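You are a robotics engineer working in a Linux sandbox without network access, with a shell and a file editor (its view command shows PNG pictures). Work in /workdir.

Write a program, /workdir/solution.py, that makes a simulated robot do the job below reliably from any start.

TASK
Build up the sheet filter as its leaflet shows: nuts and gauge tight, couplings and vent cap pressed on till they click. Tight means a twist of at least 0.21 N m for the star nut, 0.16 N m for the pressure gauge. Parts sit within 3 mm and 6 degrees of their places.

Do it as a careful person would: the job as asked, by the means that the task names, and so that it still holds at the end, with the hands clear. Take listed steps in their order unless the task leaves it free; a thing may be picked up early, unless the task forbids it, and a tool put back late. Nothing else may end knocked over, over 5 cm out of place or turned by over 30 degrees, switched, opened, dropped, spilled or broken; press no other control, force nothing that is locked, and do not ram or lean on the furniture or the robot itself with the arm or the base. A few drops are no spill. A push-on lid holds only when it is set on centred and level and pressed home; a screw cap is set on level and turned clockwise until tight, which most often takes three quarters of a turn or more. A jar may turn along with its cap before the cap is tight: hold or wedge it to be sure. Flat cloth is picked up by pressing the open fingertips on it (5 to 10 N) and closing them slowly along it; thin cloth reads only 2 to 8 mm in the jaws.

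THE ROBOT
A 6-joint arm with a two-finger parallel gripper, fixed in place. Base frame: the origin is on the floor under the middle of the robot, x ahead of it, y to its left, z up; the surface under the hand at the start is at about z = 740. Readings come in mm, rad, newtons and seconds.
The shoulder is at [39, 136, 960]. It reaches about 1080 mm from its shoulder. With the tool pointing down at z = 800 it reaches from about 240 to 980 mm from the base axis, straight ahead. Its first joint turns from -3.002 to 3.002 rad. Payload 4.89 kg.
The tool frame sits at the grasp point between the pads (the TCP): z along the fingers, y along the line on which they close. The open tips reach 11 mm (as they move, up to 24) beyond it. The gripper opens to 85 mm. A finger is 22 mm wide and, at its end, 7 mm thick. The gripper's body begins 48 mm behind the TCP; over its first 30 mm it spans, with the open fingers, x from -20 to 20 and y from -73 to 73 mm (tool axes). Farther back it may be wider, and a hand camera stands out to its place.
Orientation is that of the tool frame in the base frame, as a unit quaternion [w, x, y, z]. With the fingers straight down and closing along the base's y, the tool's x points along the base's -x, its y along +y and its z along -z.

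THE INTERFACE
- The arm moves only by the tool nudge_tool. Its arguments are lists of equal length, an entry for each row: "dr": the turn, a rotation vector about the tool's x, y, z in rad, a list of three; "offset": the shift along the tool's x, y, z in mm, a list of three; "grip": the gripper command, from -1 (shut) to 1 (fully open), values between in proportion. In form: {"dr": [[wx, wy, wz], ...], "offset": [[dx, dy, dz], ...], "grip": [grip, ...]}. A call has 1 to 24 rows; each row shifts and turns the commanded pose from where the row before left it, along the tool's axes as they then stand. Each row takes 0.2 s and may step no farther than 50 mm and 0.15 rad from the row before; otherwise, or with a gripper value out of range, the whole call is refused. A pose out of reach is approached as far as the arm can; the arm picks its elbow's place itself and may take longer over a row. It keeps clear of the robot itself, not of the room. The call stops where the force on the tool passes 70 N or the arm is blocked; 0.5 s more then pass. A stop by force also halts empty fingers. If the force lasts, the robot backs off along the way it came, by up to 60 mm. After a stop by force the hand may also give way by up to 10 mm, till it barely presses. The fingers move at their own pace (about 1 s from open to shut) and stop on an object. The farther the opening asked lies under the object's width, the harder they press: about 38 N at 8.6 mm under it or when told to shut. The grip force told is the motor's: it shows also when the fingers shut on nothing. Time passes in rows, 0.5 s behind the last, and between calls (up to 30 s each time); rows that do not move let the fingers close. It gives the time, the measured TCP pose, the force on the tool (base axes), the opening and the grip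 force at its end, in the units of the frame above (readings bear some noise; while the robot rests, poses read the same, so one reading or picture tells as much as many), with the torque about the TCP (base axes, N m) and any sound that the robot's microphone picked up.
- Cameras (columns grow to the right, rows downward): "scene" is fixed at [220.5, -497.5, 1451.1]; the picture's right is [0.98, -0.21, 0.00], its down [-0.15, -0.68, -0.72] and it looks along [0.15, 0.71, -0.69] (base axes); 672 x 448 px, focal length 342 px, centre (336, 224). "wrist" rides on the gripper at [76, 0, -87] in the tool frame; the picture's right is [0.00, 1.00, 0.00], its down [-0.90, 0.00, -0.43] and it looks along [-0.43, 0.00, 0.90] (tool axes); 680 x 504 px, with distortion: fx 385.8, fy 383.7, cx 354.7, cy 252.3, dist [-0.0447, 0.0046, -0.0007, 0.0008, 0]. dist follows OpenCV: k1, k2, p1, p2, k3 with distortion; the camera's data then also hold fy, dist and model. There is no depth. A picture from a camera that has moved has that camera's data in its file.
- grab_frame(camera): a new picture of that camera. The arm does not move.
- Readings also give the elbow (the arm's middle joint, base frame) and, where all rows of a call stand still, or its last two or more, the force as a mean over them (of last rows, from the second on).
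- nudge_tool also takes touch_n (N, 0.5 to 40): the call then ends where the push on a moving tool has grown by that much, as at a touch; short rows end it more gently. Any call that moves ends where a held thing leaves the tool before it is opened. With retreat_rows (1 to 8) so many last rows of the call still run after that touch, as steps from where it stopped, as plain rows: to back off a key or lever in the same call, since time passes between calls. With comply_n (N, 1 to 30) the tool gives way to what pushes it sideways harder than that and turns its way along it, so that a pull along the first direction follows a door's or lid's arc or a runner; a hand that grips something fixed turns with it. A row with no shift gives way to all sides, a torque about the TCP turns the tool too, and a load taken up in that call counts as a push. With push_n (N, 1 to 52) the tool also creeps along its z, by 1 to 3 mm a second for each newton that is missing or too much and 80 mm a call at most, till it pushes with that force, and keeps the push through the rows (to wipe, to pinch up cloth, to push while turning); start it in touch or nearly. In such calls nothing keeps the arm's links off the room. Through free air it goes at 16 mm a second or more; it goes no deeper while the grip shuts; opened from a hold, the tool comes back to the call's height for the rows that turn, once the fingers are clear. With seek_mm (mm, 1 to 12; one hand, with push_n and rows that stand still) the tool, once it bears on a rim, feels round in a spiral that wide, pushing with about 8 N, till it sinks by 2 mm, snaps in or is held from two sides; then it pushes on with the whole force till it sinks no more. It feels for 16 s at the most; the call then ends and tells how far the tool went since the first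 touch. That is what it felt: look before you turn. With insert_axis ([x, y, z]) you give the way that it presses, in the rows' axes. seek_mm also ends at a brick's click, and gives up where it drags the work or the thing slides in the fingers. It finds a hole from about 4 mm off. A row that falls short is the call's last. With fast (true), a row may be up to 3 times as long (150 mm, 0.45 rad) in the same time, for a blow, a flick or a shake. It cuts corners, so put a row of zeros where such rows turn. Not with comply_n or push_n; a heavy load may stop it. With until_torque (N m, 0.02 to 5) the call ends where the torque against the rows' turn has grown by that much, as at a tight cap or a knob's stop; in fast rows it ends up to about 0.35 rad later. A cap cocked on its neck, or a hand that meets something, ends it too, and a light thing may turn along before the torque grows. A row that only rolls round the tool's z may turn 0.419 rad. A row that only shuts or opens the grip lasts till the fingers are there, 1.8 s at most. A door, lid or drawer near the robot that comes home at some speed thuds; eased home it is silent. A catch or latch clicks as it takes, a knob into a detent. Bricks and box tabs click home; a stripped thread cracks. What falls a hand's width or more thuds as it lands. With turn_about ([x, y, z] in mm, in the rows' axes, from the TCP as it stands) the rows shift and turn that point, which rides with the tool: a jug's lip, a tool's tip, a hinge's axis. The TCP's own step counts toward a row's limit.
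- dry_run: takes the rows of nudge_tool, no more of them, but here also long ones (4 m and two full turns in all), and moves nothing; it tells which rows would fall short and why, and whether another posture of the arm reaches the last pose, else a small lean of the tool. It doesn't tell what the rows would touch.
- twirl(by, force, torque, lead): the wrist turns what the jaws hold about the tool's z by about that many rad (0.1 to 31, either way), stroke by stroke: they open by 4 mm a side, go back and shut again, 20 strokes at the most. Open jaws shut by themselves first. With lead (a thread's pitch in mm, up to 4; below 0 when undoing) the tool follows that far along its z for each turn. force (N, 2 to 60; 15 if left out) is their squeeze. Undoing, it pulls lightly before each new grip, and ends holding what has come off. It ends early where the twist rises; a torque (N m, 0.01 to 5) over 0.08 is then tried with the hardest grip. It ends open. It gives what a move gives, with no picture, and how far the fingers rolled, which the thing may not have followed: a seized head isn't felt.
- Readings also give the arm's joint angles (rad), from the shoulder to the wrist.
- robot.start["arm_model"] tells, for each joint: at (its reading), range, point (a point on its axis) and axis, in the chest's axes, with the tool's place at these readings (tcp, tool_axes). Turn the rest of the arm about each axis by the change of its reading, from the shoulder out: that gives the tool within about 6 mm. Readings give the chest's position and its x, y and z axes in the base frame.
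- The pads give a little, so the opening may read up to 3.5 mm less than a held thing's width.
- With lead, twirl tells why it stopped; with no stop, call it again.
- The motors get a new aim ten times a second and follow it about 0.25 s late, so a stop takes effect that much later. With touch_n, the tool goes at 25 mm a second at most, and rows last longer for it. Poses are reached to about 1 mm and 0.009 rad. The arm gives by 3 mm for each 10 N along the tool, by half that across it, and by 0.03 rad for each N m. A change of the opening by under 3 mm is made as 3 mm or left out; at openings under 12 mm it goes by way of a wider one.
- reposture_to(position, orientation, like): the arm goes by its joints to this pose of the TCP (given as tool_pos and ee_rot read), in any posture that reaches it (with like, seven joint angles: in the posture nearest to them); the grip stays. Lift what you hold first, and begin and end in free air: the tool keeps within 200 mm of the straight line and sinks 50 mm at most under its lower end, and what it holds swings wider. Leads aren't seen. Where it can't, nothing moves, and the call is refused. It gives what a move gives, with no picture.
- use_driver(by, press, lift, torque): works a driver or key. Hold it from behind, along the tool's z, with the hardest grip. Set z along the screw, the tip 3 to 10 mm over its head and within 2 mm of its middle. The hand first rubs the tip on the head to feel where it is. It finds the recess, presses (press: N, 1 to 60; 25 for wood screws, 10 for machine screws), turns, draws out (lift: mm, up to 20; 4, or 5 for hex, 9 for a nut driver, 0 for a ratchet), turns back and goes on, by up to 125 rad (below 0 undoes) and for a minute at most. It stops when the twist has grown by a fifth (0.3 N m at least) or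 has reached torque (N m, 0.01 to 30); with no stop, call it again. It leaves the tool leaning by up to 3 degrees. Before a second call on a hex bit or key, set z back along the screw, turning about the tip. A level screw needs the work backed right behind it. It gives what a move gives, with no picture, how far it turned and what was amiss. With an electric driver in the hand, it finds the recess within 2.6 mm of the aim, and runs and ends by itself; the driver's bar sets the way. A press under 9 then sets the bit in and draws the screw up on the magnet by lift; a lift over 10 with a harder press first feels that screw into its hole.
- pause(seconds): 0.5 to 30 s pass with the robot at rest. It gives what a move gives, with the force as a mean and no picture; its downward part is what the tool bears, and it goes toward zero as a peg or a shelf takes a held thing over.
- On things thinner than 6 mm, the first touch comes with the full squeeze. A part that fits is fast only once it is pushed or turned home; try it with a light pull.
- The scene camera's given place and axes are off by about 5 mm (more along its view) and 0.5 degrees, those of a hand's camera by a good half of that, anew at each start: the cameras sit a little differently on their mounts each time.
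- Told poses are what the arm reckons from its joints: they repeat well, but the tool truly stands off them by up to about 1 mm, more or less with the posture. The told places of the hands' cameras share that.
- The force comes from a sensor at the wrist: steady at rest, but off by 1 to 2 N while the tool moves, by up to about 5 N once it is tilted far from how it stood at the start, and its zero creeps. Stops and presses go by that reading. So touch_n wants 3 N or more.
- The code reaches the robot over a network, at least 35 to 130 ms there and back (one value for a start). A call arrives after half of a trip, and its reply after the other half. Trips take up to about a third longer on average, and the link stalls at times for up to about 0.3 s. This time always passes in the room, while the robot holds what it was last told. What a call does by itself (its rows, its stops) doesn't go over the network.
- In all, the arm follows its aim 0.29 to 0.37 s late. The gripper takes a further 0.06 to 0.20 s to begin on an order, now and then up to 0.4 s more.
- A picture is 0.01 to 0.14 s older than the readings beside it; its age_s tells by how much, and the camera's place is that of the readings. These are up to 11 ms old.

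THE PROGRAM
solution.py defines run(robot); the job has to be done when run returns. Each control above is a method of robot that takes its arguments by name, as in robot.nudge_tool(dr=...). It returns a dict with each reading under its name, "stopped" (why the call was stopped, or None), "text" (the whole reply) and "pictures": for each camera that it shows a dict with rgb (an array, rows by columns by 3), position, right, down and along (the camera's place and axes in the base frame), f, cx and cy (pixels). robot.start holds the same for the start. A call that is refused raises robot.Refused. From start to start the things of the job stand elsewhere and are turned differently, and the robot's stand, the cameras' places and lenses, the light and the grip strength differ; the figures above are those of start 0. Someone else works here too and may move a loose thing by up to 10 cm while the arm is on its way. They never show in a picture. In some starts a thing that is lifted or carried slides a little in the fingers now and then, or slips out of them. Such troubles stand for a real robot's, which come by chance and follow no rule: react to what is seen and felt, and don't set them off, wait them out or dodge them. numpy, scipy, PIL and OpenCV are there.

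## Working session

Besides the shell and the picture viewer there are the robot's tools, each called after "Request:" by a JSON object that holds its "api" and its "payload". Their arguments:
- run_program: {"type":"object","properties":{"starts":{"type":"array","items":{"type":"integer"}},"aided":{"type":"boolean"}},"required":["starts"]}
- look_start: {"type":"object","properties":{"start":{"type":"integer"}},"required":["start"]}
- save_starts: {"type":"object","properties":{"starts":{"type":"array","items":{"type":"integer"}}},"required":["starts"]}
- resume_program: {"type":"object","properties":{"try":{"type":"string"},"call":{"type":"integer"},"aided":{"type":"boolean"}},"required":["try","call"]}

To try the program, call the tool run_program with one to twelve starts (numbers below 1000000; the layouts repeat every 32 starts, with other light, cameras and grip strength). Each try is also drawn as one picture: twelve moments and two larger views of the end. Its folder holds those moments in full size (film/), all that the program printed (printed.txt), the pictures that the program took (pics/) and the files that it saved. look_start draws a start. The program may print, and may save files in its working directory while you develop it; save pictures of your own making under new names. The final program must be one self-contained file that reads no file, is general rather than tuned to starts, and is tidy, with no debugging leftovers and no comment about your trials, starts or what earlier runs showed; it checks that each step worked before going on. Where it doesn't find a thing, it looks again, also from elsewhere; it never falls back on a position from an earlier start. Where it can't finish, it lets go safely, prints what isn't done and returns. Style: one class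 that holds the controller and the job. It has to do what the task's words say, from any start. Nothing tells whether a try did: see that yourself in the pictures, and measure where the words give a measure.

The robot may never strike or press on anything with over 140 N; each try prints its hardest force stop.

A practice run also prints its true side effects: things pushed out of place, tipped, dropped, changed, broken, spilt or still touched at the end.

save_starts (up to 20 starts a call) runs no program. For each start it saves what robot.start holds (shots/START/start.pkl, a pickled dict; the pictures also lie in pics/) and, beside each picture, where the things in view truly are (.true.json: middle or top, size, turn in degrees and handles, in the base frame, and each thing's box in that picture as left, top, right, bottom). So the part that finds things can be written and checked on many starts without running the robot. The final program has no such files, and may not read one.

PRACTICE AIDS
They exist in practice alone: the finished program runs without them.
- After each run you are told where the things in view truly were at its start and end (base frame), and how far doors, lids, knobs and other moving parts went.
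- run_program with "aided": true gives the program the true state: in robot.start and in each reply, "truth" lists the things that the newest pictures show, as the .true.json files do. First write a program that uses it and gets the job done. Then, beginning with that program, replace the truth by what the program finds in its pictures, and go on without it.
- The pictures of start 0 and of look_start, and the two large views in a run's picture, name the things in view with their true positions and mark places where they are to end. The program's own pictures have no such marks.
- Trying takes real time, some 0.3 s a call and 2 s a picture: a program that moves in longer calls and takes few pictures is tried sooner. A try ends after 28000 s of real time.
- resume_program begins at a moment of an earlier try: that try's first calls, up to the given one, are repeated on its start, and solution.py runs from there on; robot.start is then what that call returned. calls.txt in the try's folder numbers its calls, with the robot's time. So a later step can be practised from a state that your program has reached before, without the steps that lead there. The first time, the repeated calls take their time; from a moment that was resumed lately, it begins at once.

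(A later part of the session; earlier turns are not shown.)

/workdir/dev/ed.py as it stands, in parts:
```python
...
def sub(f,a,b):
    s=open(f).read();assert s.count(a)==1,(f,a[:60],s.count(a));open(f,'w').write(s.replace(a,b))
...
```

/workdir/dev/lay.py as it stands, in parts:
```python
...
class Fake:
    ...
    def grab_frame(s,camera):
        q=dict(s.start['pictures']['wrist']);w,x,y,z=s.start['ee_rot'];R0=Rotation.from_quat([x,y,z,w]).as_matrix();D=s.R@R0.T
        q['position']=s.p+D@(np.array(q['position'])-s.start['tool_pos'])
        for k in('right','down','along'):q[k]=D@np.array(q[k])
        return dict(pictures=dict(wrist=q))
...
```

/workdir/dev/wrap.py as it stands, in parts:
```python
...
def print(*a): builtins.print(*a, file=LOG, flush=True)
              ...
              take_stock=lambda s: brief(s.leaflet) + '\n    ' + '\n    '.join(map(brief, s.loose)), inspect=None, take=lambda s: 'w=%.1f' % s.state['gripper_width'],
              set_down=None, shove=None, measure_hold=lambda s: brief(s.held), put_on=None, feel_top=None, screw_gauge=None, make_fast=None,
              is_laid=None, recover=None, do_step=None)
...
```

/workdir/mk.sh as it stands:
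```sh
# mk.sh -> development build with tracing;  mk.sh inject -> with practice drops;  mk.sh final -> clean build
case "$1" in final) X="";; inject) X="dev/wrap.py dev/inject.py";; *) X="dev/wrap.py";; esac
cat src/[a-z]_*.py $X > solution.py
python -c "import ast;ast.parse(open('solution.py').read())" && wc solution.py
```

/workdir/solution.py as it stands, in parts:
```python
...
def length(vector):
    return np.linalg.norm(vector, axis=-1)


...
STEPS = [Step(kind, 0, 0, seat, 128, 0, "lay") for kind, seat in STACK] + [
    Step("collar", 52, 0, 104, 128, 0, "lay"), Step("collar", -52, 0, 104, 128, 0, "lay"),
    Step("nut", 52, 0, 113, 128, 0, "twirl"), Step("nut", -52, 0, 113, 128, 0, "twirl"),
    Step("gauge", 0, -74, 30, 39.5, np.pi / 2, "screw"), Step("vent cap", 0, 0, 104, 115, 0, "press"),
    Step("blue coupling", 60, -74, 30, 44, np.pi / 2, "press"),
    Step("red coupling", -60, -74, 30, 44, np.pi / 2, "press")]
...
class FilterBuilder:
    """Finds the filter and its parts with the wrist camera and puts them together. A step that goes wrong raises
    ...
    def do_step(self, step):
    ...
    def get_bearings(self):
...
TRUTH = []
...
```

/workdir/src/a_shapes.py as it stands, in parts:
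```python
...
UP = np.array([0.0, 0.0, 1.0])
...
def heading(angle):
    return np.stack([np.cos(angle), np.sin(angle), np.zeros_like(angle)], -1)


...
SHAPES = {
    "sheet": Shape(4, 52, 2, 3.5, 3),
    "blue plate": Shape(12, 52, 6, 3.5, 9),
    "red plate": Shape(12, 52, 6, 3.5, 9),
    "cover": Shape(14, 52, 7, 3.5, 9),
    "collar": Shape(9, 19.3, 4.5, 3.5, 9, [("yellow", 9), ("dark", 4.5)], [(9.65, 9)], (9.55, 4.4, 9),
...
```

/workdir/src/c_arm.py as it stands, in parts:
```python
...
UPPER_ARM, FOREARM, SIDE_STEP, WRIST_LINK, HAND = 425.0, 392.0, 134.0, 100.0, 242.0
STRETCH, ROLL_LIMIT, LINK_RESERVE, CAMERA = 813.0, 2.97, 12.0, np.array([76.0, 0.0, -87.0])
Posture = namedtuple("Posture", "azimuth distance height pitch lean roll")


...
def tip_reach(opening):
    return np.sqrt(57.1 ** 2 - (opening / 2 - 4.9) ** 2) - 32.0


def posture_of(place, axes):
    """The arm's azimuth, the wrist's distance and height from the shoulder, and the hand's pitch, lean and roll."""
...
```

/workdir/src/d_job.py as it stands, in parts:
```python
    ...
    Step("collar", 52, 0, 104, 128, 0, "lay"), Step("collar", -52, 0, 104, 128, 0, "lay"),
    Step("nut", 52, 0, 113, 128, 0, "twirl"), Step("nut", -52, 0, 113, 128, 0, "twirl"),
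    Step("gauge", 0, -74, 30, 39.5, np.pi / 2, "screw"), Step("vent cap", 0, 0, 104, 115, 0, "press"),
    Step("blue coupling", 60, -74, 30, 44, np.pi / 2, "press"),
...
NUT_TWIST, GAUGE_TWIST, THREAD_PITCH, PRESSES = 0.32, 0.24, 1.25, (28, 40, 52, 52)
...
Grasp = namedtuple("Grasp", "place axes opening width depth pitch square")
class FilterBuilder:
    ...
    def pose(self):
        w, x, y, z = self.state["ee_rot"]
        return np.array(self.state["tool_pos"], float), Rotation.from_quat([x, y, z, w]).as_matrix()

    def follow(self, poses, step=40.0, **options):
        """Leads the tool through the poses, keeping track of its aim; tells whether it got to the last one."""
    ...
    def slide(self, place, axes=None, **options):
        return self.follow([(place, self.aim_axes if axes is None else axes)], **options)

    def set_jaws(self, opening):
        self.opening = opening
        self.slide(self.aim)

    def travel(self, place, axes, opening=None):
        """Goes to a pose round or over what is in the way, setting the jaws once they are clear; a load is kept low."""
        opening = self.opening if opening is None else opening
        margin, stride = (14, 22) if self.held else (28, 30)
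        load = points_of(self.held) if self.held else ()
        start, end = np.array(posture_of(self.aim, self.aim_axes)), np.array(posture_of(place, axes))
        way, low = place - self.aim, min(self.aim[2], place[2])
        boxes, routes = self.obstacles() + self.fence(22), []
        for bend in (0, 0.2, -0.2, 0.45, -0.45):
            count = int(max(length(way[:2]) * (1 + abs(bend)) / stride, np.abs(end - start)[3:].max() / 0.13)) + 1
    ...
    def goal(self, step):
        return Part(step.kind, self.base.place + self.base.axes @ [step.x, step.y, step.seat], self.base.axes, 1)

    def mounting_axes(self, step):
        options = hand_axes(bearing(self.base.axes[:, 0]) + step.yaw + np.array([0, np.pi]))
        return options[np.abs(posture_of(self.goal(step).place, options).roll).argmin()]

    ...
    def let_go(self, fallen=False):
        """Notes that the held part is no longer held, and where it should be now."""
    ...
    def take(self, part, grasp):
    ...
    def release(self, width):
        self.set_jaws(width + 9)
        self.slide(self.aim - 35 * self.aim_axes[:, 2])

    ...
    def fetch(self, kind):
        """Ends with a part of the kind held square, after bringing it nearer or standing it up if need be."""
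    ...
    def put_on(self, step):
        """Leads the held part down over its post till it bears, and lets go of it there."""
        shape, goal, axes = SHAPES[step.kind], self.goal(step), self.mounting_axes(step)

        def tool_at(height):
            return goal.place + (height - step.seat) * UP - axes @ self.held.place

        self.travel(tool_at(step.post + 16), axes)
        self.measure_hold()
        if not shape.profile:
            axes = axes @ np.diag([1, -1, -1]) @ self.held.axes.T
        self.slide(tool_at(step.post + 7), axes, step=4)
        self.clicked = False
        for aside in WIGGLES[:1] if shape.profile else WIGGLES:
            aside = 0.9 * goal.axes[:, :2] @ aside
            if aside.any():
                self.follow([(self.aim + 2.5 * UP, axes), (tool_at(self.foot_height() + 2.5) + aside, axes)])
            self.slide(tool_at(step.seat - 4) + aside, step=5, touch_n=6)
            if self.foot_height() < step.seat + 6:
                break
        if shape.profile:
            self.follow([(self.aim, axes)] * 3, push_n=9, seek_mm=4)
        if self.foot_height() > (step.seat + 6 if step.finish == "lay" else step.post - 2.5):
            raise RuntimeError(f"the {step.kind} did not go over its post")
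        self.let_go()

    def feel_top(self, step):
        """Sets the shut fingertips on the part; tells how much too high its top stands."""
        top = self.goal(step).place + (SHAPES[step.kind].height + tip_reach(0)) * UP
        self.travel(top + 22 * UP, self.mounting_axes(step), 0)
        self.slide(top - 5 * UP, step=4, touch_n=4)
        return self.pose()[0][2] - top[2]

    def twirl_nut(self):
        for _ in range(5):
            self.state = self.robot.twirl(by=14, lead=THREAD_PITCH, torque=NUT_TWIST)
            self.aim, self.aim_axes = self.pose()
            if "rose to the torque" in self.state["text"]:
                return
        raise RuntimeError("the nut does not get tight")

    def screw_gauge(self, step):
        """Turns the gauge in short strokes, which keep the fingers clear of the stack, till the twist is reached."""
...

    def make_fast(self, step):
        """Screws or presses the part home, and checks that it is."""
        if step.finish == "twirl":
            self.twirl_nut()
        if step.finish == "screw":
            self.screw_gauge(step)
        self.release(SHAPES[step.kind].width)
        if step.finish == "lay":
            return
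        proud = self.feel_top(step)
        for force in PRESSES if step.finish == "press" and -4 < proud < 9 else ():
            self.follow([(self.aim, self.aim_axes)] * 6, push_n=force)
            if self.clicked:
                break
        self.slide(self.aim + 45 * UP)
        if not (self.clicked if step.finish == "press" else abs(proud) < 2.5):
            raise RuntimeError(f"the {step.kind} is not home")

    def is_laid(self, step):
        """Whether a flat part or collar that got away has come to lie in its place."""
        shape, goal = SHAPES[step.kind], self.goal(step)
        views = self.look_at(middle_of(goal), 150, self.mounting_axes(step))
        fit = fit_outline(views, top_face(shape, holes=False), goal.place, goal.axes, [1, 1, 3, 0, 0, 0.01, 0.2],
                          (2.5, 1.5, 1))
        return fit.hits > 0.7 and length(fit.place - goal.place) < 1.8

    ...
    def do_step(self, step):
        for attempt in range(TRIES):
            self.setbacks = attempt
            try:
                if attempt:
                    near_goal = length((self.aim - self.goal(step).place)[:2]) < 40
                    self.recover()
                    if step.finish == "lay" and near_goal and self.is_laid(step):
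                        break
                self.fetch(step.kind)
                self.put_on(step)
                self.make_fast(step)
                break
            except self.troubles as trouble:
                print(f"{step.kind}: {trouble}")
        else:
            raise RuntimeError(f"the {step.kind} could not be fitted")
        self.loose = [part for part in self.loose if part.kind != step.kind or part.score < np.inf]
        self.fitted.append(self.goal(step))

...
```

Request:
{"api": "run_program", "payload": {"starts": [81,7,46,73], "aided": true}}

```text
start 81: the program ran to its end; ended at 316 s after 161 calls; force stops 0; side effects: none; picture: runs/040_start81/film.png
truly, at the start (base frame, mm): filter sheet middle [323.0, 509.0, 754.0], turned -64.0 degrees; filter plate middle [498.0, 296.0, 746.0], turned -72.0 degrees; filter sheet middle [397.0, 545.0, 754.0], turned -64.0 degrees; filter plate middle [776.0, 277.0, 746.0], turned 108.0 degrees; filter sheet middle [471.0, 581.0, 754.0], turned -64.0 degrees; filter plate middle [771.0, 102.0, 746.0], turned 41.0 degrees; filter sheet middle [544.0, 617.0, 754.0], turned -64.0 degrees; pressure cover middle [818.0, 405.0, 752.0], turned -57.0 degrees; thrust collar middle [1009.0, 250.0, 744.0], turned -173.0 degrees; thrust collar middle [913.0, 338.0, 744.0], turned 137.0 degrees; star nut middle [993.0, 324.0, 750.0], turned 0.0 degrees; star nut middle [706.0, 173.0, 750.0], turned 59.0 degrees; pressure gauge middle [712.0, 486.0, 755.0], turned -160.0 degrees; hose coupling middle [439.0, 403.0, 750.0], turned 38.0 degrees; hose coupling middle [578.0, 781.0, 750.0], turned -99.0 degrees; vent cap middle [412.0, 741.0, 749.0], turned 58.0 degrees
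truly, at the end (base frame, mm): filter sheet middle [323.0, 509.0, 754.0], turned -64.0 degrees; filter plate middle [498.0, 296.0, 746.0], turned -72.0 degrees; filter sheet middle [397.0, 545.0, 754.0], turned -64.0 degrees; filter plate middle [776.0, 277.0, 746.0], turned 108.0 degrees; filter sheet middle [471.0, 581.0, 754.0], turned -64.0 degrees; filter plate middle [771.0, 102.0, 746.0], turned 41.0 degrees; filter sheet middle [544.0, 617.0, 754.0], turned -64.0 degrees; pressure cover middle [818.0, 405.0, 752.0], turned -57.0 degrees; thrust collar middle [913.0, 338.0, 744.0], turned 137.0 degrees; star nut middle [993.0, 324.0, 750.0], turned 0.0 degrees; star nut middle [706.0, 173.0, 750.0], turned 59.0 degrees; pressure gauge middle [712.0, 486.0, 755.0], turned -160.0 degrees; hose coupling middle [539.0, 411.0, 792.0], turned -120.0 degrees; hose coupling middle [623.0, 326.0, 792.0], turned 94.0 degrees; vent cap middle [412.0, 741.0, 749.0], turned 58.0 degrees; sheet rest middle [434.0, 563.0, 746.0], turned -64.0 degrees
fitted 2

start 7: the program ran to its end; ended at 374 s after 178 calls; force stops 0; side effects: none; picture: runs/040_start7/film.png
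truly, at the start (base frame, mm): filter sheet middle [861.0, -308.0, 754.0], turned 73.0 degrees; filter plate middle [907.0, -72.0, 746.0], turned 175.0 degrees; filter sheet middle [783.0, -284.0, 754.0], turned 73.0 degrees; filter plate middle [824.0, 140.0, 746.0], turned -106.0 degrees; filter sheet middle [704.0, -260.0, 754.0], turned 73.0 degrees; filter plate middle [582.0, 154.0, 746.0], turned 85.0 degrees; filter sheet middle [626.0, -235.0, 754.0], turned 73.0 degrees; pressure cover middle [591.0, -74.0, 752.0], turned 78.0 degrees; thrust collar middle [570.0, 255.0, 744.0], turned -27.0 degrees; star nut middle [889.0, 253.0, 750.0], turned 167.0 degrees; star nut middle [426.0, 268.0, 750.0], turned -88.0 degrees; pressure gauge middle [512.0, -418.0, 755.0], turned -154.0 degrees; hose coupling middle [707.0, -416.0, 750.0], turned 155.0 degrees; hose coupling middle [545.0, -328.0, 750.0], turned 120.0 degrees; vent cap middle [628.0, -496.0, 749.0], turned 172.0 degrees
truly, at the end (base frame, mm): filter sheet middle [861.0, -308.0, 754.0], turned 73.0 degrees; filter plate middle [907.0, -72.0, 746.0], turned 175.0 degrees; filter sheet middle [783.0, -284.0, 754.0], turned 73.0 degrees; filter plate middle [824.0, 140.0, 746.0], turned -106.0 degrees; filter sheet middle [704.0, -260.0, 754.0], turned 73.0 degrees; filter plate middle [582.0, 154.0, 746.0], turned 85.0 degrees; filter sheet middle [626.0, -235.0, 754.0], turned 73.0 degrees; pressure cover middle [591.0, -74.0, 752.0], turned 78.0 degrees; thrust collar middle [904.0, 37.0, 744.0], turned -150.0 degrees; thrust collar middle [570.0, 255.0, 744.0], turned -27.0 degrees; star nut middle [889.0, 253.0, 750.0], turned 167.0 degrees; star nut middle [426.0, 268.0, 750.0], turned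 -88.0 degrees; pressure gauge middle [512.0, -418.0, 755.0], turned -154.0 degrees; hose coupling middle [781.0, -111.0, 797.0], turned -66.0 degrees; hose coupling middle [779.0, 10.0, 792.0], turned -81.0 degrees; sheet rest middle [743.0, -272.0, 746.0], turned 73.0 degrees
fitted 2

start 46: the program ran to its end; ended at 292 s after 144 calls; force stops 0; side effects: none; picture: runs/040_start46/film.png
truly, at the start (base frame, mm): filter sheet middle [446.0, 488.0, 754.0], turned -44.0 degrees; filter plate middle [705.0, 243.0, 746.0], turned -62.0 degrees; filter sheet middle [502.0, 547.0, 754.0], turned -44.0 degrees; filter plate middle [783.0, 288.0, 746.0], turned -45.0 degrees; filter sheet middle [559.0, 606.0, 754.0], turned -44.0 degrees; filter plate middle [760.0, 519.0, 746.0], turned 148.0 degrees; filter sheet middle [616.0, 666.0, 754.0], turned -44.0 degrees; pressure cover middle [889.0, 339.0, 752.0], turned -145.0 degrees; thrust collar middle [607.0, 215.0, 744.0], turned 38.0 degrees; thrust collar middle [573.0, 98.0, 744.0], turned -14.0 degrees; star nut middle [799.0, 86.0, 750.0], turned 155.0 degrees; star nut middle [1018.0, 430.0, 750.0], turned 44.0 degrees; pressure gauge middle [612.0, 797.0, 755.0], turned 121.0 degrees; hose coupling middle [546.0, 364.0, 750.0], turned -53.0 degrees; hose coupling middle [496.0, 742.0, 750.0], turned -7.0 degrees; vent cap middle [310.0, 489.0, 749.0], turned -131.0 degrees
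truly, at the end (base frame, mm): filter sheet middle [446.0, 488.0, 754.0], turned -44.0 degrees; filter plate middle [705.0, 243.0, 746.0], turned -62.0 degrees; filter sheet middle [502.0, 547.0, 754.0], turned -44.0 degrees; filter plate middle [783.0, 288.0, 746.0], turned -45.0 degrees; filter sheet middle [559.0, 606.0, 754.0], turned -44.0 degrees; filter plate middle [760.0, 519.0, 746.0], turned 148.0 degrees; filter sheet middle [616.0, 666.0, 754.0], turned -44.0 degrees; pressure cover middle [889.0, 339.0, 752.0], turned -145.0 degrees; thrust collar middle [607.0, 215.0, 744.0], turned 38.0 degrees; thrust collar middle [573.0, 98.0, 744.0], turned -14.0 degrees; star nut middle [799.0, 86.0, 750.0], turned 155.0 degrees; star nut middle [1018.0, 430.0, 750.0], turned 44.0 degrees; pressure gauge middle [612.0, 797.0, 755.0], turned 121.0 degrees; hose coupling middle [574.0, 446.0, 792.0], turned 174.0 degrees; hose coupling middle [660.0, 363.0, 796.0], turned 158.0 degrees; sheet rest middle [531.0, 577.0, 746.0], turned -44.0 degrees
fitted 2

start 73: the program ran to its end; ended at 305 s after 150 calls; force stops 0; side effects: none; picture: runs/040_start73/film.png
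truly, at the start (base frame, mm): filter sheet middle [350.0, 399.0, 754.0], turned -49.0 degrees; filter plate middle [662.0, 395.0, 746.0], turned -40.0 degrees; filter sheet middle [412.0, 453.0, 754.0], turned -49.0 degrees; filter plate middle [705.0, -92.0, 746.0], turned -47.0 degrees; filter sheet middle [474.0, 506.0, 754.0], turned -49.0 degrees; filter plate middle [466.0, 34.0, 746.0], turned 54.0 degrees; filter sheet middle [536.0, 560.0, 754.0], turned -49.0 degrees; pressure cover middle [791.0, 265.0, 752.0], turned -14.0 degrees; thrust collar middle [937.0, 225.0, 744.0], turned 94.0 degrees; thrust collar middle [809.0, 24.0, 744.0], turned -129.0 degrees; star nut middle [649.0, 77.0, 750.0], turned -4.0 degrees; star nut middle [859.0, 109.0, 750.0], turned 121.0 degrees; pressure gauge middle [427.0, 200.0, 755.0], turned 117.0 degrees; hose coupling middle [357.0, 268.0, 750.0], turned 124.0 degrees; hose coupling middle [479.0, 739.0, 750.0], turned 178.0 degrees; vent cap middle [404.0, 699.0, 749.0], turned -53.0 degrees
truly, at the end (base frame, mm): filter sheet middle [350.0, 399.0, 754.0], turned -49.0 degrees; filter plate middle [662.0, 395.0, 746.0], turned -40.0 degrees; filter sheet middle [412.0, 453.0, 754.0], turned -49.0 degrees; filter plate middle [705.0, -92.0, 746.0], turned -47.0 degrees; filter sheet middle [474.0, 506.0, 754.0], turned -49.0 degrees; filter plate middle [466.0, 34.0, 746.0], turned 54.0 degrees; filter sheet middle [536.0, 560.0, 754.0], turned -49.0 degrees; pressure cover middle [791.0, 265.0, 752.0], turned -14.0 degrees; thrust collar middle [937.0, 225.0, 744.0], turned 94.0 degrees; thrust collar middle [809.0, 24.0, 744.0], turned -129.0 degrees; star nut middle [649.0, 77.0, 750.0], turned -4.0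 degrees; star nut middle [859.0, 109.0, 750.0], turned 121.0 degrees; pressure gauge middle [427.0, 200.0, 755.0], turned 117.0 degrees; hose coupling middle [503.0, 305.0, 792.0], turned -66.0 degrees; hose coupling middle [588.0, 220.0, 792.0], turned -34.0 degrees; vent cap middle [404.0, 699.0, 749.0], turned -53.0 degrees
fitted 2
```

```bash
cd /workdir; for s in 81 7 46 73; do echo == $s; sed -n '/measure_hold/,$p' runs/040_start$s/log.txt | grep -E "TRUTH|push_n|feel_top|measure_hold|trouble" | cut -c1-170; done
```

```text
== 81
  measure_hold() #96-97 pic34-35 t=218 cpu=0.1 ->  <blue coupling [-0.6 -0.  30.1] z[   0    0 -100] yaw2 sinf>
      #100 nudge_tool {'push_n': 9, 'seek_mm': 4} p=[622.  325.9 804.3] F=[-0.7  1.2 -0.3] w=20.8 gf=71.3 stopped in row 3: it sank and bears again, or is held from two s
   TRUTH held [ 0.9 -1.9 26. ] tilt 1 [774.0, 819.0]
      #102 nudge_tool {'push_n': 16} p=[622.1 325.9 803.5] F=[-4.2 -1.2 15.1] w=20.8 gf=71.3  
      #103 nudge_tool {'push_n': 22} p=[622.1 326.  800. ] F=[-5.7 -1.6 18.8] w=20.8 gf=71.3  heard: snap
   TRUTH pressed in hold [ 0.9 -0.9 22. ] tilt 1 [770.0, 815.0]
   TRUTH released [ 0.9 -0.9 22. ] tilt 1 [770.0, 814.0]
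  feel_top(blue coupling) #108-111 pic38-38 t=240 cpu=0.1 -> -1.29 
   TRUTH felt [ 0.9 -0.9 22. ] tilt 1 [770.0, 814.0]
   TRUTH end [ 0.9 -0.9 22. ] tilt 1 [770.0, 814.0]
  measure_hold() #137-138 pic44-45 t=288 cpu=0.1 ->  <red coupling [-0.5  0.2 29.3] z[   0    0 -100] yaw-2 sinf>
      #141 nudge_tool {'push_n': 9, 'seek_mm': 4} p=[537.3 410.7 807.9] F=[-1.1  0.8  0.1] w=20.8 gf=73.8 stopped in row 3: it sank and bears again, or is held from two s
   TRUTH held [ 0.9 -1.7 30. ] tilt 1 [778.0, 822.0]
   TRUTH released [ 0.9 -1.7 30. ] tilt 1 [778.0, 823.0]
  feel_top(red coupling) #145-148 pic47-47 t=305 cpu=0.1 -> 7.21 
   TRUTH felt [ 0.9 -0.7 30. ] tilt 1 [778.0, 823.0]
      #150 nudge_tool {'push_n': 16} p=[538.3 412.7 845.3] F=[-1.3 -0.4 17.2] w=0.0 gf=63.9  
   TRUTH 16 [ 1.9 -0.7 30. ] tilt 2 [777.0, 822.0]
      #152 nudge_tool {'push_n': 22} p=[538.5 412.6 843.2] F=[-1.5 -0.6 21.2] w=0.0 gf=64.0  
   TRUTH 22 [ 1.9 -0.7 28. ] tilt 2 [775.0, 820.0]
      #154 nudge_tool {'push_n': 28} p=[539.1 412.6 842.5] F=[-1.9 -0.7 27.7] w=0.0 gf=63.6  
   TRUTH 28 [ 1.9 -0.7 27. ] tilt 3 [774.0, 819.0]
      #156 nudge_tool {'push_n': 34} p=[538.9 412.6 841.3] F=[-2.6 -0.3 34.1] w=0.0 gf=63.9  
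   TRUTH 34 [ 1.9 -0.7 26. ] tilt 3 [773.0, 818.0]
      #158 nudge_tool {'push_n': 40} p=[538.6 413.  838.1] F=[-4.  -0.4 34. ] w=0.0 gf=63.8  heard: snap
   TRUTH 40 [ 1.9 -0.7 22. ] tilt 3 [770.0, 815.0]
   TRUTH end [ 1.9 -0.7 22. ] tilt 2 [770.0, 815.0]
== 7
  measure_hold() #92-93 pic32-33 t=243 cpu=0.1 ->  <blue coupling [-0.7 -0.  29.2] z[   0    0 -100] yaw6 sinf>
      #96 nudge_tool {'push_n': 9, 'seek_mm': 4} p=[778.9  10.3 804.3] F=[ 0.3  0.2 -0.1] w=20.8 gf=68.0 stopped in row 3: it sank and bears again, or is held from two si
   TRUTH held [-0.6 -1.3 27. ] tilt 1 [774.0, 819.0]
      #98 nudge_tool {'push_n': 16} p=[778.9  10.4 804.2] F=[-4.8  0.7 16.7] w=20.8 gf=68.6  
      #99 nudge_tool {'push_n': 22} p=[778.9  10.4 803.5] F=[-6.5  0.8 22.7] w=20.8 gf=68.2  
      #100 nudge_tool {'push_n': 28} p=[779.   10.3 799.9] F=[-6.9  1.4 27.8] w=20.8 gf=68.7  heard: snap
   TRUTH pressed in hold [-0.6 -1.3 22. ] tilt 1 [770.0, 814.0]
   TRUTH released [-0.6 -1.3 22. ] tilt 1 [770.0, 814.0]
  feel_top(blue coupling) #105-108 pic36-36 t=269 cpu=0.1 -> -1.29 
   TRUTH felt [-0.6 -1.3 22. ] tilt 1 [770.0, 814.0]
   TRUTH end [-0.6 -1.3 22. ] tilt 1 [770.0, 814.0]
  measure_hold() #136-137 pic42-43 t=330 cpu=0.1 ->  <red coupling [-1.   0.6 28.6] z[   0    0 -100] yaw6 sinf>
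      #140 nudge_tool {'push_n': 9, 'seek_mm': 4} p=[ 777.4 -110.   807.7] F=[-3.   0.3  1.2] w=20.4 gf=54.0 stopped in row 3: it sank and bears again, or is held from tw
   TRUTH held [-0.8 -1.3 30. ] tilt 1 [778.0, 822.0]
   TRUTH released [ 1.2 -2.3 30. ] tilt 7 [777.0, 824.0]
  feel_top(red coupling) #144-147 pic45-45 t=349 cpu=0.1 -> 7.51 
   TRUTH felt [ 1.2 -2.3 30. ] tilt 7 [777.0, 824.0]
      #149 nudge_tool {'push_n': 16} p=[ 780.1 -109.1  843.9] F=[-2.  -0.1 16.6] w=0.0 gf=60.4  
   TRUTH 16 [ 2.2 -2.3 28. ] tilt 8 [774.0, 822.0]
      #151 nudge_tool {'push_n': 22} p=[ 780.4 -109.5  843.7] F=[-0.9 -0.9 20.5] w=0.0 gf=60.2  
   TRUTH 22 [ 2.2 -2.3 28. ] tilt 9 [774.0, 822.0]
      #153 nudge_tool {'push_n': 28} p=[ 780.6 -109.6  843.5] F=[-0.9 -1.3 27.7] w=0.0 gf=61.1  
   TRUTH 28 [ 2.2 -3.3 28. ] tilt 10 [773.0, 822.0]
      #155 nudge_tool {'push_n': 34} p=[ 781.1 -109.8  843.5] F=[-2.1 -0.9 33.7] w=0.0 gf=61.0  
   TRUTH 34 [ 2.2 -3.3 28. ] tilt 10 [773.0, 822.0]
      #157 nudge_tool {'push_n': 40} p=[ 781.7 -110.5  842.8] F=[-3.6 -0.2 41.4] w=0.0 gf=60.6  
   TRUTH 40 [ 2.2 -3.3 27. ] tilt 12 [773.0, 822.0]
      #159 nudge_tool {'push_n': 46} p=[ 781.9 -110.5  842.7] F=[-4.6 -1.7 45.6] w=0.0 gf=61.0  
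   TRUTH 46 [ 2.2 -3.3 27. ] tilt 12 [773.0, 822.0]
      #161 nudge_tool {'push_n': 52} p=[ 781.8 -110.5  842.6] F=[-5.9 -1.1 51.5] w=0.0 gf=60.8  
   TRUTH 52 [ 2.2 -3.3 27. ] tilt 12 [773.0, 822.0]
      #163 nudge_tool {'push_n': 52} p=[ 781.8 -110.6  842.6] F=[-6.1 -0.9 51.5] w=0.0 gf=60.9  
   TRUTH 52 [ 2.2 -3.3 27. ] tilt 12 [773.0, 822.0]
   TRUTH deeper [ 2.2 -3.3 27. ] tilt 12 [773.0, 822.0]
   TRUTH deeper [ 2.2 -3.3 27. ] tilt 12 [773.0, 822.0]
   TRUTH deeper [ 2.2 -3.3 27. ] tilt 12 [773.0, 822.0]
   TRUTH deeper [ 2.2 -3.3 27. ] tilt 12 [773.0, 822.0]
   TRUTH deeper [ 2.2 -3.3 27. ] tilt 12 [772.0, 822.0]
   TRUTH deeper [ 2.2 -3.3 27. ] tilt 12 [772.0, 822.0]
   TRUTH end [ 1.2 -2.3 27. ] tilt 8 [774.0, 821.0]
== 46
  measure_hold() #75-76 pic27-28 t=174 cpu=0.1 ->  <blue coupling [-1.2 -0.1 29.1] z[   0    0 -100] yaw-4 sinf>
      #79 nudge_tool {'push_n': 9, 'seek_mm': 4} p=[657.7 361.4 808.4] F=[-0.1 -0.2 -0.2] w=20.4 gf=56.3 stopped in row 3: it sank and bears again, or is held from two si
   TRUTH held [-1.   0.2 30. ] tilt 1 [778.0, 823.0]
      #81 nudge_tool {'push_n': 16} p=[657.9 361.7 805.7] F=[-5.  -1.8 16.2] w=20.4 gf=56.4  
      #82 nudge_tool {'push_n': 22} p=[657.8 361.7 805.2] F=[-6.8 -2.2 22.6] w=20.4 gf=56.8  
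      #83 nudge_tool {'push_n': 28} p=[657.9 361.6 804.5] F=[-7.8 -3.  26.6] w=20.4 gf=56.0  
      #84 nudge_tool {'push_n': 34} p=[658.8 362.5 803.6] F=[-7.7  0.1 32.6] w=20.4 gf=56.6  
      #85 nudge_tool {'push_n': 40} p=[658.9 362.3 801.6] F=[-9.5 -1.9 39.5] w=20.4 gf=56.0  
      #86 nudge_tool {'push_n': 46} p=[659.5 363.2 796.1] F=[-8.9 -1.1 41.2] w=20.4 gf=55.9  
      #87 nudge_tool {'push_n': 52} p=[659.7 363.1 795. ] F=[-8.6 -2.2 51. ] w=20.4 gf=55.0  
      #88 nudge_tool {'push_n': 52} p=[659.7 363.1 795. ] F=[-8.5 -2.1 50.8] w=20.4 gf=55.1  
   TRUTH pressed in hold [-0.   1.2 26. ] tilt 6 [772.0, 819.0]
   TRUTH released [ 1.   1.2 26. ] tilt 5 [772.0, 819.0]
  feel_top(blue coupling) #93-96 pic31-31 t=207 cpu=0.1 -> 3.51 
   TRUTH felt [ 1.   1.2 26. ] tilt 5 [773.0, 819.0]
   TRUTH end [ 1.   1.2 26. ] tilt 5 [773.0, 819.0]
  measure_hold() #124-125 pic37-38 t=268 cpu=0.1 ->  <red coupling [-0.8 -0.1 29.7] z[   0    0 -100] yaw3 sinf>
      #128 nudge_tool {'push_n': 9, 'seek_mm': 4} p=[573.6 446.1 805.8] F=[-0.8  1.  -0.4] w=20.7 gf=58.2 stopped in row 3: it sank and bears again, or is held from two s
   TRUTH held [-1.  -0.5 28. ] tilt 1 [775.0, 820.0]
   TRUTH released [-1.  -0.5 28. ] tilt 1 [775.0, 820.0]
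  feel_top(red coupling) #132-135 pic40-40 t=284 cpu=0.1 -> 5.01 
   TRUTH felt [-1.  -0.5 27. ] tilt 1 [775.0, 820.0]
      #137 nudge_tool {'push_n': 16} p=[574.7 447.2 843.3] F=[-0.9 -0.7 16.3] w=0.0 gf=64.1  
   TRUTH 16 [ 0.  -0.5 27. ] tilt 1 [775.0, 819.0]
      #139 nudge_tool {'push_n': 22} p=[575.3 447.5 842.4] F=[-2.5 -0.4 22.4] w=0.0 gf=64.1  
   TRUTH 22 [ 0.  -0.5 26. ] tilt 2 [774.0, 819.0]
      #141 nudge_tool {'push_n': 28} p=[575.3 447.4 838.7] F=[-5.4 -0.5 27.1] w=0.0 gf=63.7  heard: snap
   TRUTH 28 [ 0.  -0.5 22. ] tilt 2 [770.0, 815.0]
   TRUTH end [ 0.  -0.5 22. ] tilt 2 [770.0, 815.0]
== 73
  measure_hold() #78-79 pic30-31 t=185 cpu=0.1 ->  <blue coupling [-0.7 -0.5 29.8] z[   0    0 -100] yaw2 sinf>
      #82 nudge_tool {'push_n': 9, 'seek_mm': 4} p=[587.3 220.9 808.4] F=[ 0.8 -1.3  1.2] w=20.4 gf=62.3 stopped in row 3: it sank and bears again, or is held from two si
   TRUTH held [ 0.2  0.3 30. ] tilt 1 [778.0, 823.0]
      #84 nudge_tool {'push_n': 16} p=[587.6 220.5 806.2] F=[-2.1 -0.8 14.9] w=20.4 gf=61.9  
      #85 nudge_tool {'push_n': 22} p=[587.5 220.3 805.4] F=[-4.1 -1.2 22.4] w=20.4 gf=62.0  
      #86 nudge_tool {'push_n': 28} p=[587.5 220.3 804.9] F=[-5.2 -1.5 26.7] w=20.4 gf=61.8  
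      #87 nudge_tool {'push_n': 34} p=[587.5 220.4 803.8] F=[-6.8 -1.7 34.1] w=20.4 gf=61.8  
      #88 nudge_tool {'push_n': 40} p=[587.5 220.4 803.8] F=[-8.5 -2.  41.2] w=20.4 gf=61.9  
      #89 nudge_tool {'push_n': 46} p=[587.7 220.6 799. ] F=[-10.2  -2.9  44.9] w=20.4 gf=61.8  heard: snap
   TRUTH pressed in hold [ 0.2  0.3 22. ] tilt 1 [770.0, 814.0]
   TRUTH released [ 0.2  0.3 22. ] tilt 0 [770.0, 814.0]
  feel_top(blue coupling) #94-97 pic34-34 t=217 cpu=0.1 -> -0.99 
   TRUTH felt [ 0.2  0.3 22. ] tilt 0 [770.0, 814.0]
   TRUTH end [ 0.2  0.3 22. ] tilt 0 [770.0, 814.0]
  measure_hold() #124-125 pic40-41 t=275 cpu=0.1 ->  <red coupling [-0.7 -0.3 30.2] z[   0    0 -100] yaw-0 sinf>
      #128 nudge_tool {'push_n': 9, 'seek_mm': 4} p=[502.5 305.6 807.6] F=[ 0.6 -0.5  1. ] w=20.8 gf=63.8 stopped in row 3: it sank and bears again, or is held from two s
   TRUTH held [-0.   0.4 29. ] tilt 1 [777.0, 822.0]
   TRUTH released [-0.   0.4 29. ] tilt 1 [777.0, 822.0]
  feel_top(red coupling) #132-135 pic43-43 t=291 cpu=0.1 -> 6.01 
   TRUTH felt [-0.   0.4 29. ] tilt 1 [777.0, 821.0]
      #137 nudge_tool {'push_n': 16} p=[503.5 304.6 843.4] F=[ 0.2 -0.1 17.1] w=0.0 gf=53.8  
   TRUTH 16 [-0.   0.4 28. ] tilt 2 [775.0, 820.0]
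      #139 nudge_tool {'push_n': 22} p=[503.8 305.1 843.3] F=[-0.1 -1.4 21.8] w=0.0 gf=53.6  
   TRUTH 22 [-0.   1.4 27. ] tilt 2 [775.0, 820.0]
      #141 nudge_tool {'push_n': 28} p=[504.6 304.8 842.1] F=[-1.7 -1.7 29.2] w=0.0 gf=53.7  
   TRUTH 28 [ 1.   1.4 26. ] tilt 3 [773.0, 819.0]
      #143 nudge_tool {'push_n': 34} p=[504.6 304.9 842. ] F=[-0.8 -1.3 33.3] w=0.0 gf=53.7  
   TRUTH 34 [ 1.   1.4 26. ] tilt 3 [773.0, 819.0]
      #145 nudge_tool {'push_n': 40} p=[505.2 305.7 841.4] F=[-1.6 -1.3 40.7] w=0.0 gf=53.2  
   TRUTH 40 [ 1.   1.4 26. ] tilt 4 [773.0, 819.0]
      #147 nudge_tool {'push_n': 46} p=[504.4 304.7 838.4] F=[-3.6 -3.4 45.1] w=0.0 gf=53.7  heard: snap
   TRUTH 46 [-0.   0.4 22. ] tilt 3 [770.0, 815.0]
   TRUTH end [-0.   0.4 22. ] tilt 2 [770.0, 815.0]
```

```bash
cd /workdir; python - <<'E'
import cv2,glob,numpy as np
fs=sorted(glob.glob('runs/040_start81/pics/*_wrist.png'))
print(len(fs))
out=[]
for f in fs[-16:]:
    im=cv2.imread(f); out.append(cv2.resize(im,(340,252)))
    cv2.putText(out[-1],f[-13:-10],(5,20),0,0.6,(0,0,255),2)
cv2.imwrite('dev/o.png',np.vstack([np.hstack(out[i:i+4]) for i in range(0,16,4)]))
E
```

```text
41
```

View /workdir/dev/o.png

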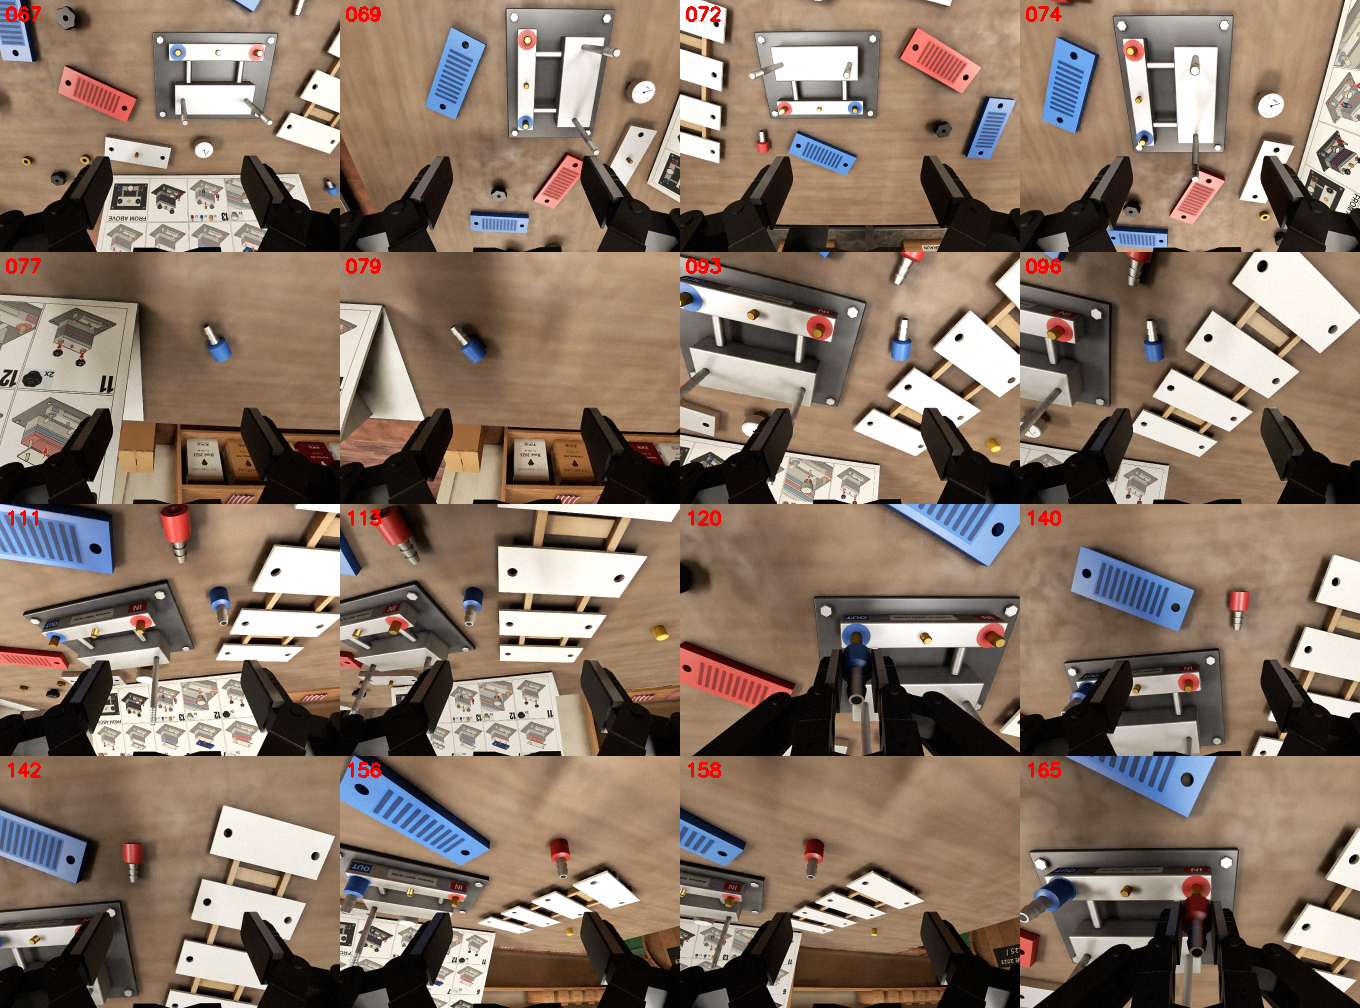

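```bash
cd /workdir; cat dev/ed.py; cat > dev/t.py <<'E'
from dev.ed import *
sub(C, '''STRETCH, ROLL_LIMIT, LINK_RESERVE, CAMERA = 813.0, 2.97, 12.0, np.array([76.0, 0.0, -87.0])
''', '''STRETCH, ROLL_LIMIT, LINK_RESERVE, CAMERA = 813.0, 2.97, 12.0, np.array([76.0, 0.0, -87.0])
DRIFT = 0.033  # how far outward the yielding arm carries the tool for each newton that it pushes down
''')
sub(J, '''    def travel(self, place, axes, opening=None):
''', '''    def press(self, force):
        """Pushes straight down, leading the aim inward against the arm's drift."""
        outward = heading(posture_of(self.aim, self.aim_axes).azimuth)
        place = self.aim - DRIFT * (force - self.state["contact_force"][2]) * outward
        self.follow([(place, self.aim_axes)] * 6, push_n=force)

    def travel(self, place, axes, opening=None):
''')
sub(J, '''            raise RuntimeError(f"the {step.kind} did not go over its post")
        self.let_go()
''', '''            raise RuntimeError(f"the {step.kind} did not go over its post")
        if shape.spout:  # perched on its port, it would lean over once it is let go
            self.press(20)
        return self.let_go()
''')
sub(J, '''        """Sets the shut fingertips on the part; tells how much too high its top stands."""
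        top = self.goal(step).place + (SHAPES[step.kind].height + tip_reach(0)) * UP
        self.travel(top + 22 * UP, self.mounting_axes(step), 0)
        self.slide(top - 5 * UP, step=4, touch_n=4)
''', '''        """Sets the fingertips on the part's top, or on the shoulder round its spout; tells how much too high it is."""
        shape = SHAPES[step.kind]
        opening, height = (shape.spout + 3, shape.profile[0][1]) if shape.spout else (0, shape.height)
        top = self.goal(step).place + (height + tip_reach(opening)) * UP
        self.travel(top + 18 * UP, self.mounting_axes(step))
        self.set_jaws(opening)
        self.slide(top - 5 * UP, step=4, touch_n=4)
''')
s = open(J).read()
a, b = s.index('    def make_fast(self, step):'), s.index('    def is_laid(self, step):')
s = s[:a] + '''    def press_home(self, step, part):
        """Presses the part till it clicks. One that will not click is taken back, to be set on afresh."""
        shape = SHAPES[step.kind]
        grasp = Grasp(*self.pose(), shape.width + 13, shape.width, shape.grip, 0, True)
        self.release(shape.width)
        present = -4 < self.feel_top(step) < 10
        for force in PRESSES if present else ():
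            self.press(force)
            if self.clicked:
                break
        self.slide(self.aim + 45 * UP)
        if not present:
            raise RuntimeError(f"the {step.kind} does not sit on its post")
        if not self.clicked:
            self.take(part, grasp)
            raise RuntimeError(f"the {step.kind} does not click")

    def screw_home(self, step):
        """Screws the part tight, and feels whether it has come down to its seat."""
        if step.kind == "nut":
            self.twirl_nut()
        else:
            self.screw_gauge(step)
        self.release(SHAPES[step.kind].width)
        proud = self.feel_top(step)
        self.slide(self.aim + 45 * UP)
        if abs(proud) > 2.5:
            raise RuntimeError(f"the {step.kind} is not home")

    def fit(self, step):
        self.fetch(step.kind)
        part = self.put_on(step)
        if step.finish == "press":
            self.press_home(step, part)
        elif step.finish == "screw":
            self.screw_home(step)
        else:
            self.release(SHAPES[step.kind].width)

''' + s[b:]
s = s.replace('''                self.fetch(step.kind)
                self.put_on(step)
                self.make_fast(step)
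                break
''', '''                self.fit(step)
                break
''').replace('"twirl")', '"screw")')
open(J, 'w').write(s)
E
python -m dev.t; grep -n '"twirl"\|"screw"' src/d_job.py; sed -i 's/make_fast=None/press_home=None, screw_home=None/' dev/wrap.py; grep -n "make_fast" -r dev/*.py src
```

```text
A,V,C,J='src/a_shapes.py','src/b_vision.py','src/c_arm.py','src/d_job.py'
def sub(f,a,b):
    s=open(f).read();assert s.count(a)==1,(f,a[:60],s.count(a));open(f,'w').write(s.replace(a,b))
def between(f,a,b,new):
    s=open(f).read();i=s.index(a);j=s.index(b,i);open(f,'w').write(s[:i]+new+s[j:])
12:    Step("nut", 52, 0, 113, 128, 0, "screw"), Step("nut", -52, 0, 113, 128, 0, "screw"),
13:    Step("gauge", 0, -74, 30, 39.5, np.pi / 2, "screw"), Step("vent cap", 0, 0, 104, 115, 0, "press"),
681:        elif step.finish == "screw":
dev/t.py:35:a, b = s.index('    def make_fast(self, step):'), s.index('    def is_laid(self, step):')
dev/t.py:78:                self.make_fast(step)
```

```bash
cd /workdir; cat > dev/probe2.py <<'E'

def tell(self, tag):
    tr = self.robot.grab_frame(camera='scene').get('truth') or []
    g = self.goal(self.now).place
    for t in tr:
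        if 'coupling' in t['name'] and length(np.array(t['centre'][:2]) - g[:2]) < 20:
            print('   TRUTH', tag, np.array(t['centre']) - g, 'tilt', t.get('tilt'), 'tool', self.pose()[0] - g, 'F', self.state['contact_force'])
_press, _feel = FilterBuilder.press, FilterBuilder.feel_top
def press(self, force):
    if self.held and self.now.kind == 'red coupling' and not self.setbacks: return
    if self.weak and not self.setbacks: force = min(force, 10)
    _press(self, force); tell(self, force)
def feel_top(self, step):
    tell(self, 'released')
    if step.kind == 'red coupling' and not self.setbacks:
        g, ax = self.goal(step).place, self.mounting_axes(step)
        out = -self.base.axes[:, 1]
        self.travel(g + 26 * out + (44 + 25) * UP, ax, 0)
        self.slide(g + 9 * out + (44 + 25) * UP, step=2, touch_n=4)
        tell(self, 'nudging')
        self.slide(self.aim + 6 * out); self.slide(self.aim + 30 * UP); self.set_jaws(30)
        tell(self, 'nudged')
    r = _feel(self, step); tell(self, 'felt')
    return r
FilterBuilder.press, FilterBuilder.feel_top = press, feel_top
def build(self):
    self.get_bearings()
    for k, step in enumerate(STEPS[14:]):
        self.now, self.weak = step, k == 0 and self.base.place[1] < 300
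        self.do_step(step)
        tell(self, 'end')
FilterBuilder.build = build
E
sh mk.sh; cat dev/probe2.py >> solution.py
```

```text
 1526 10588 83419 solution.py
```

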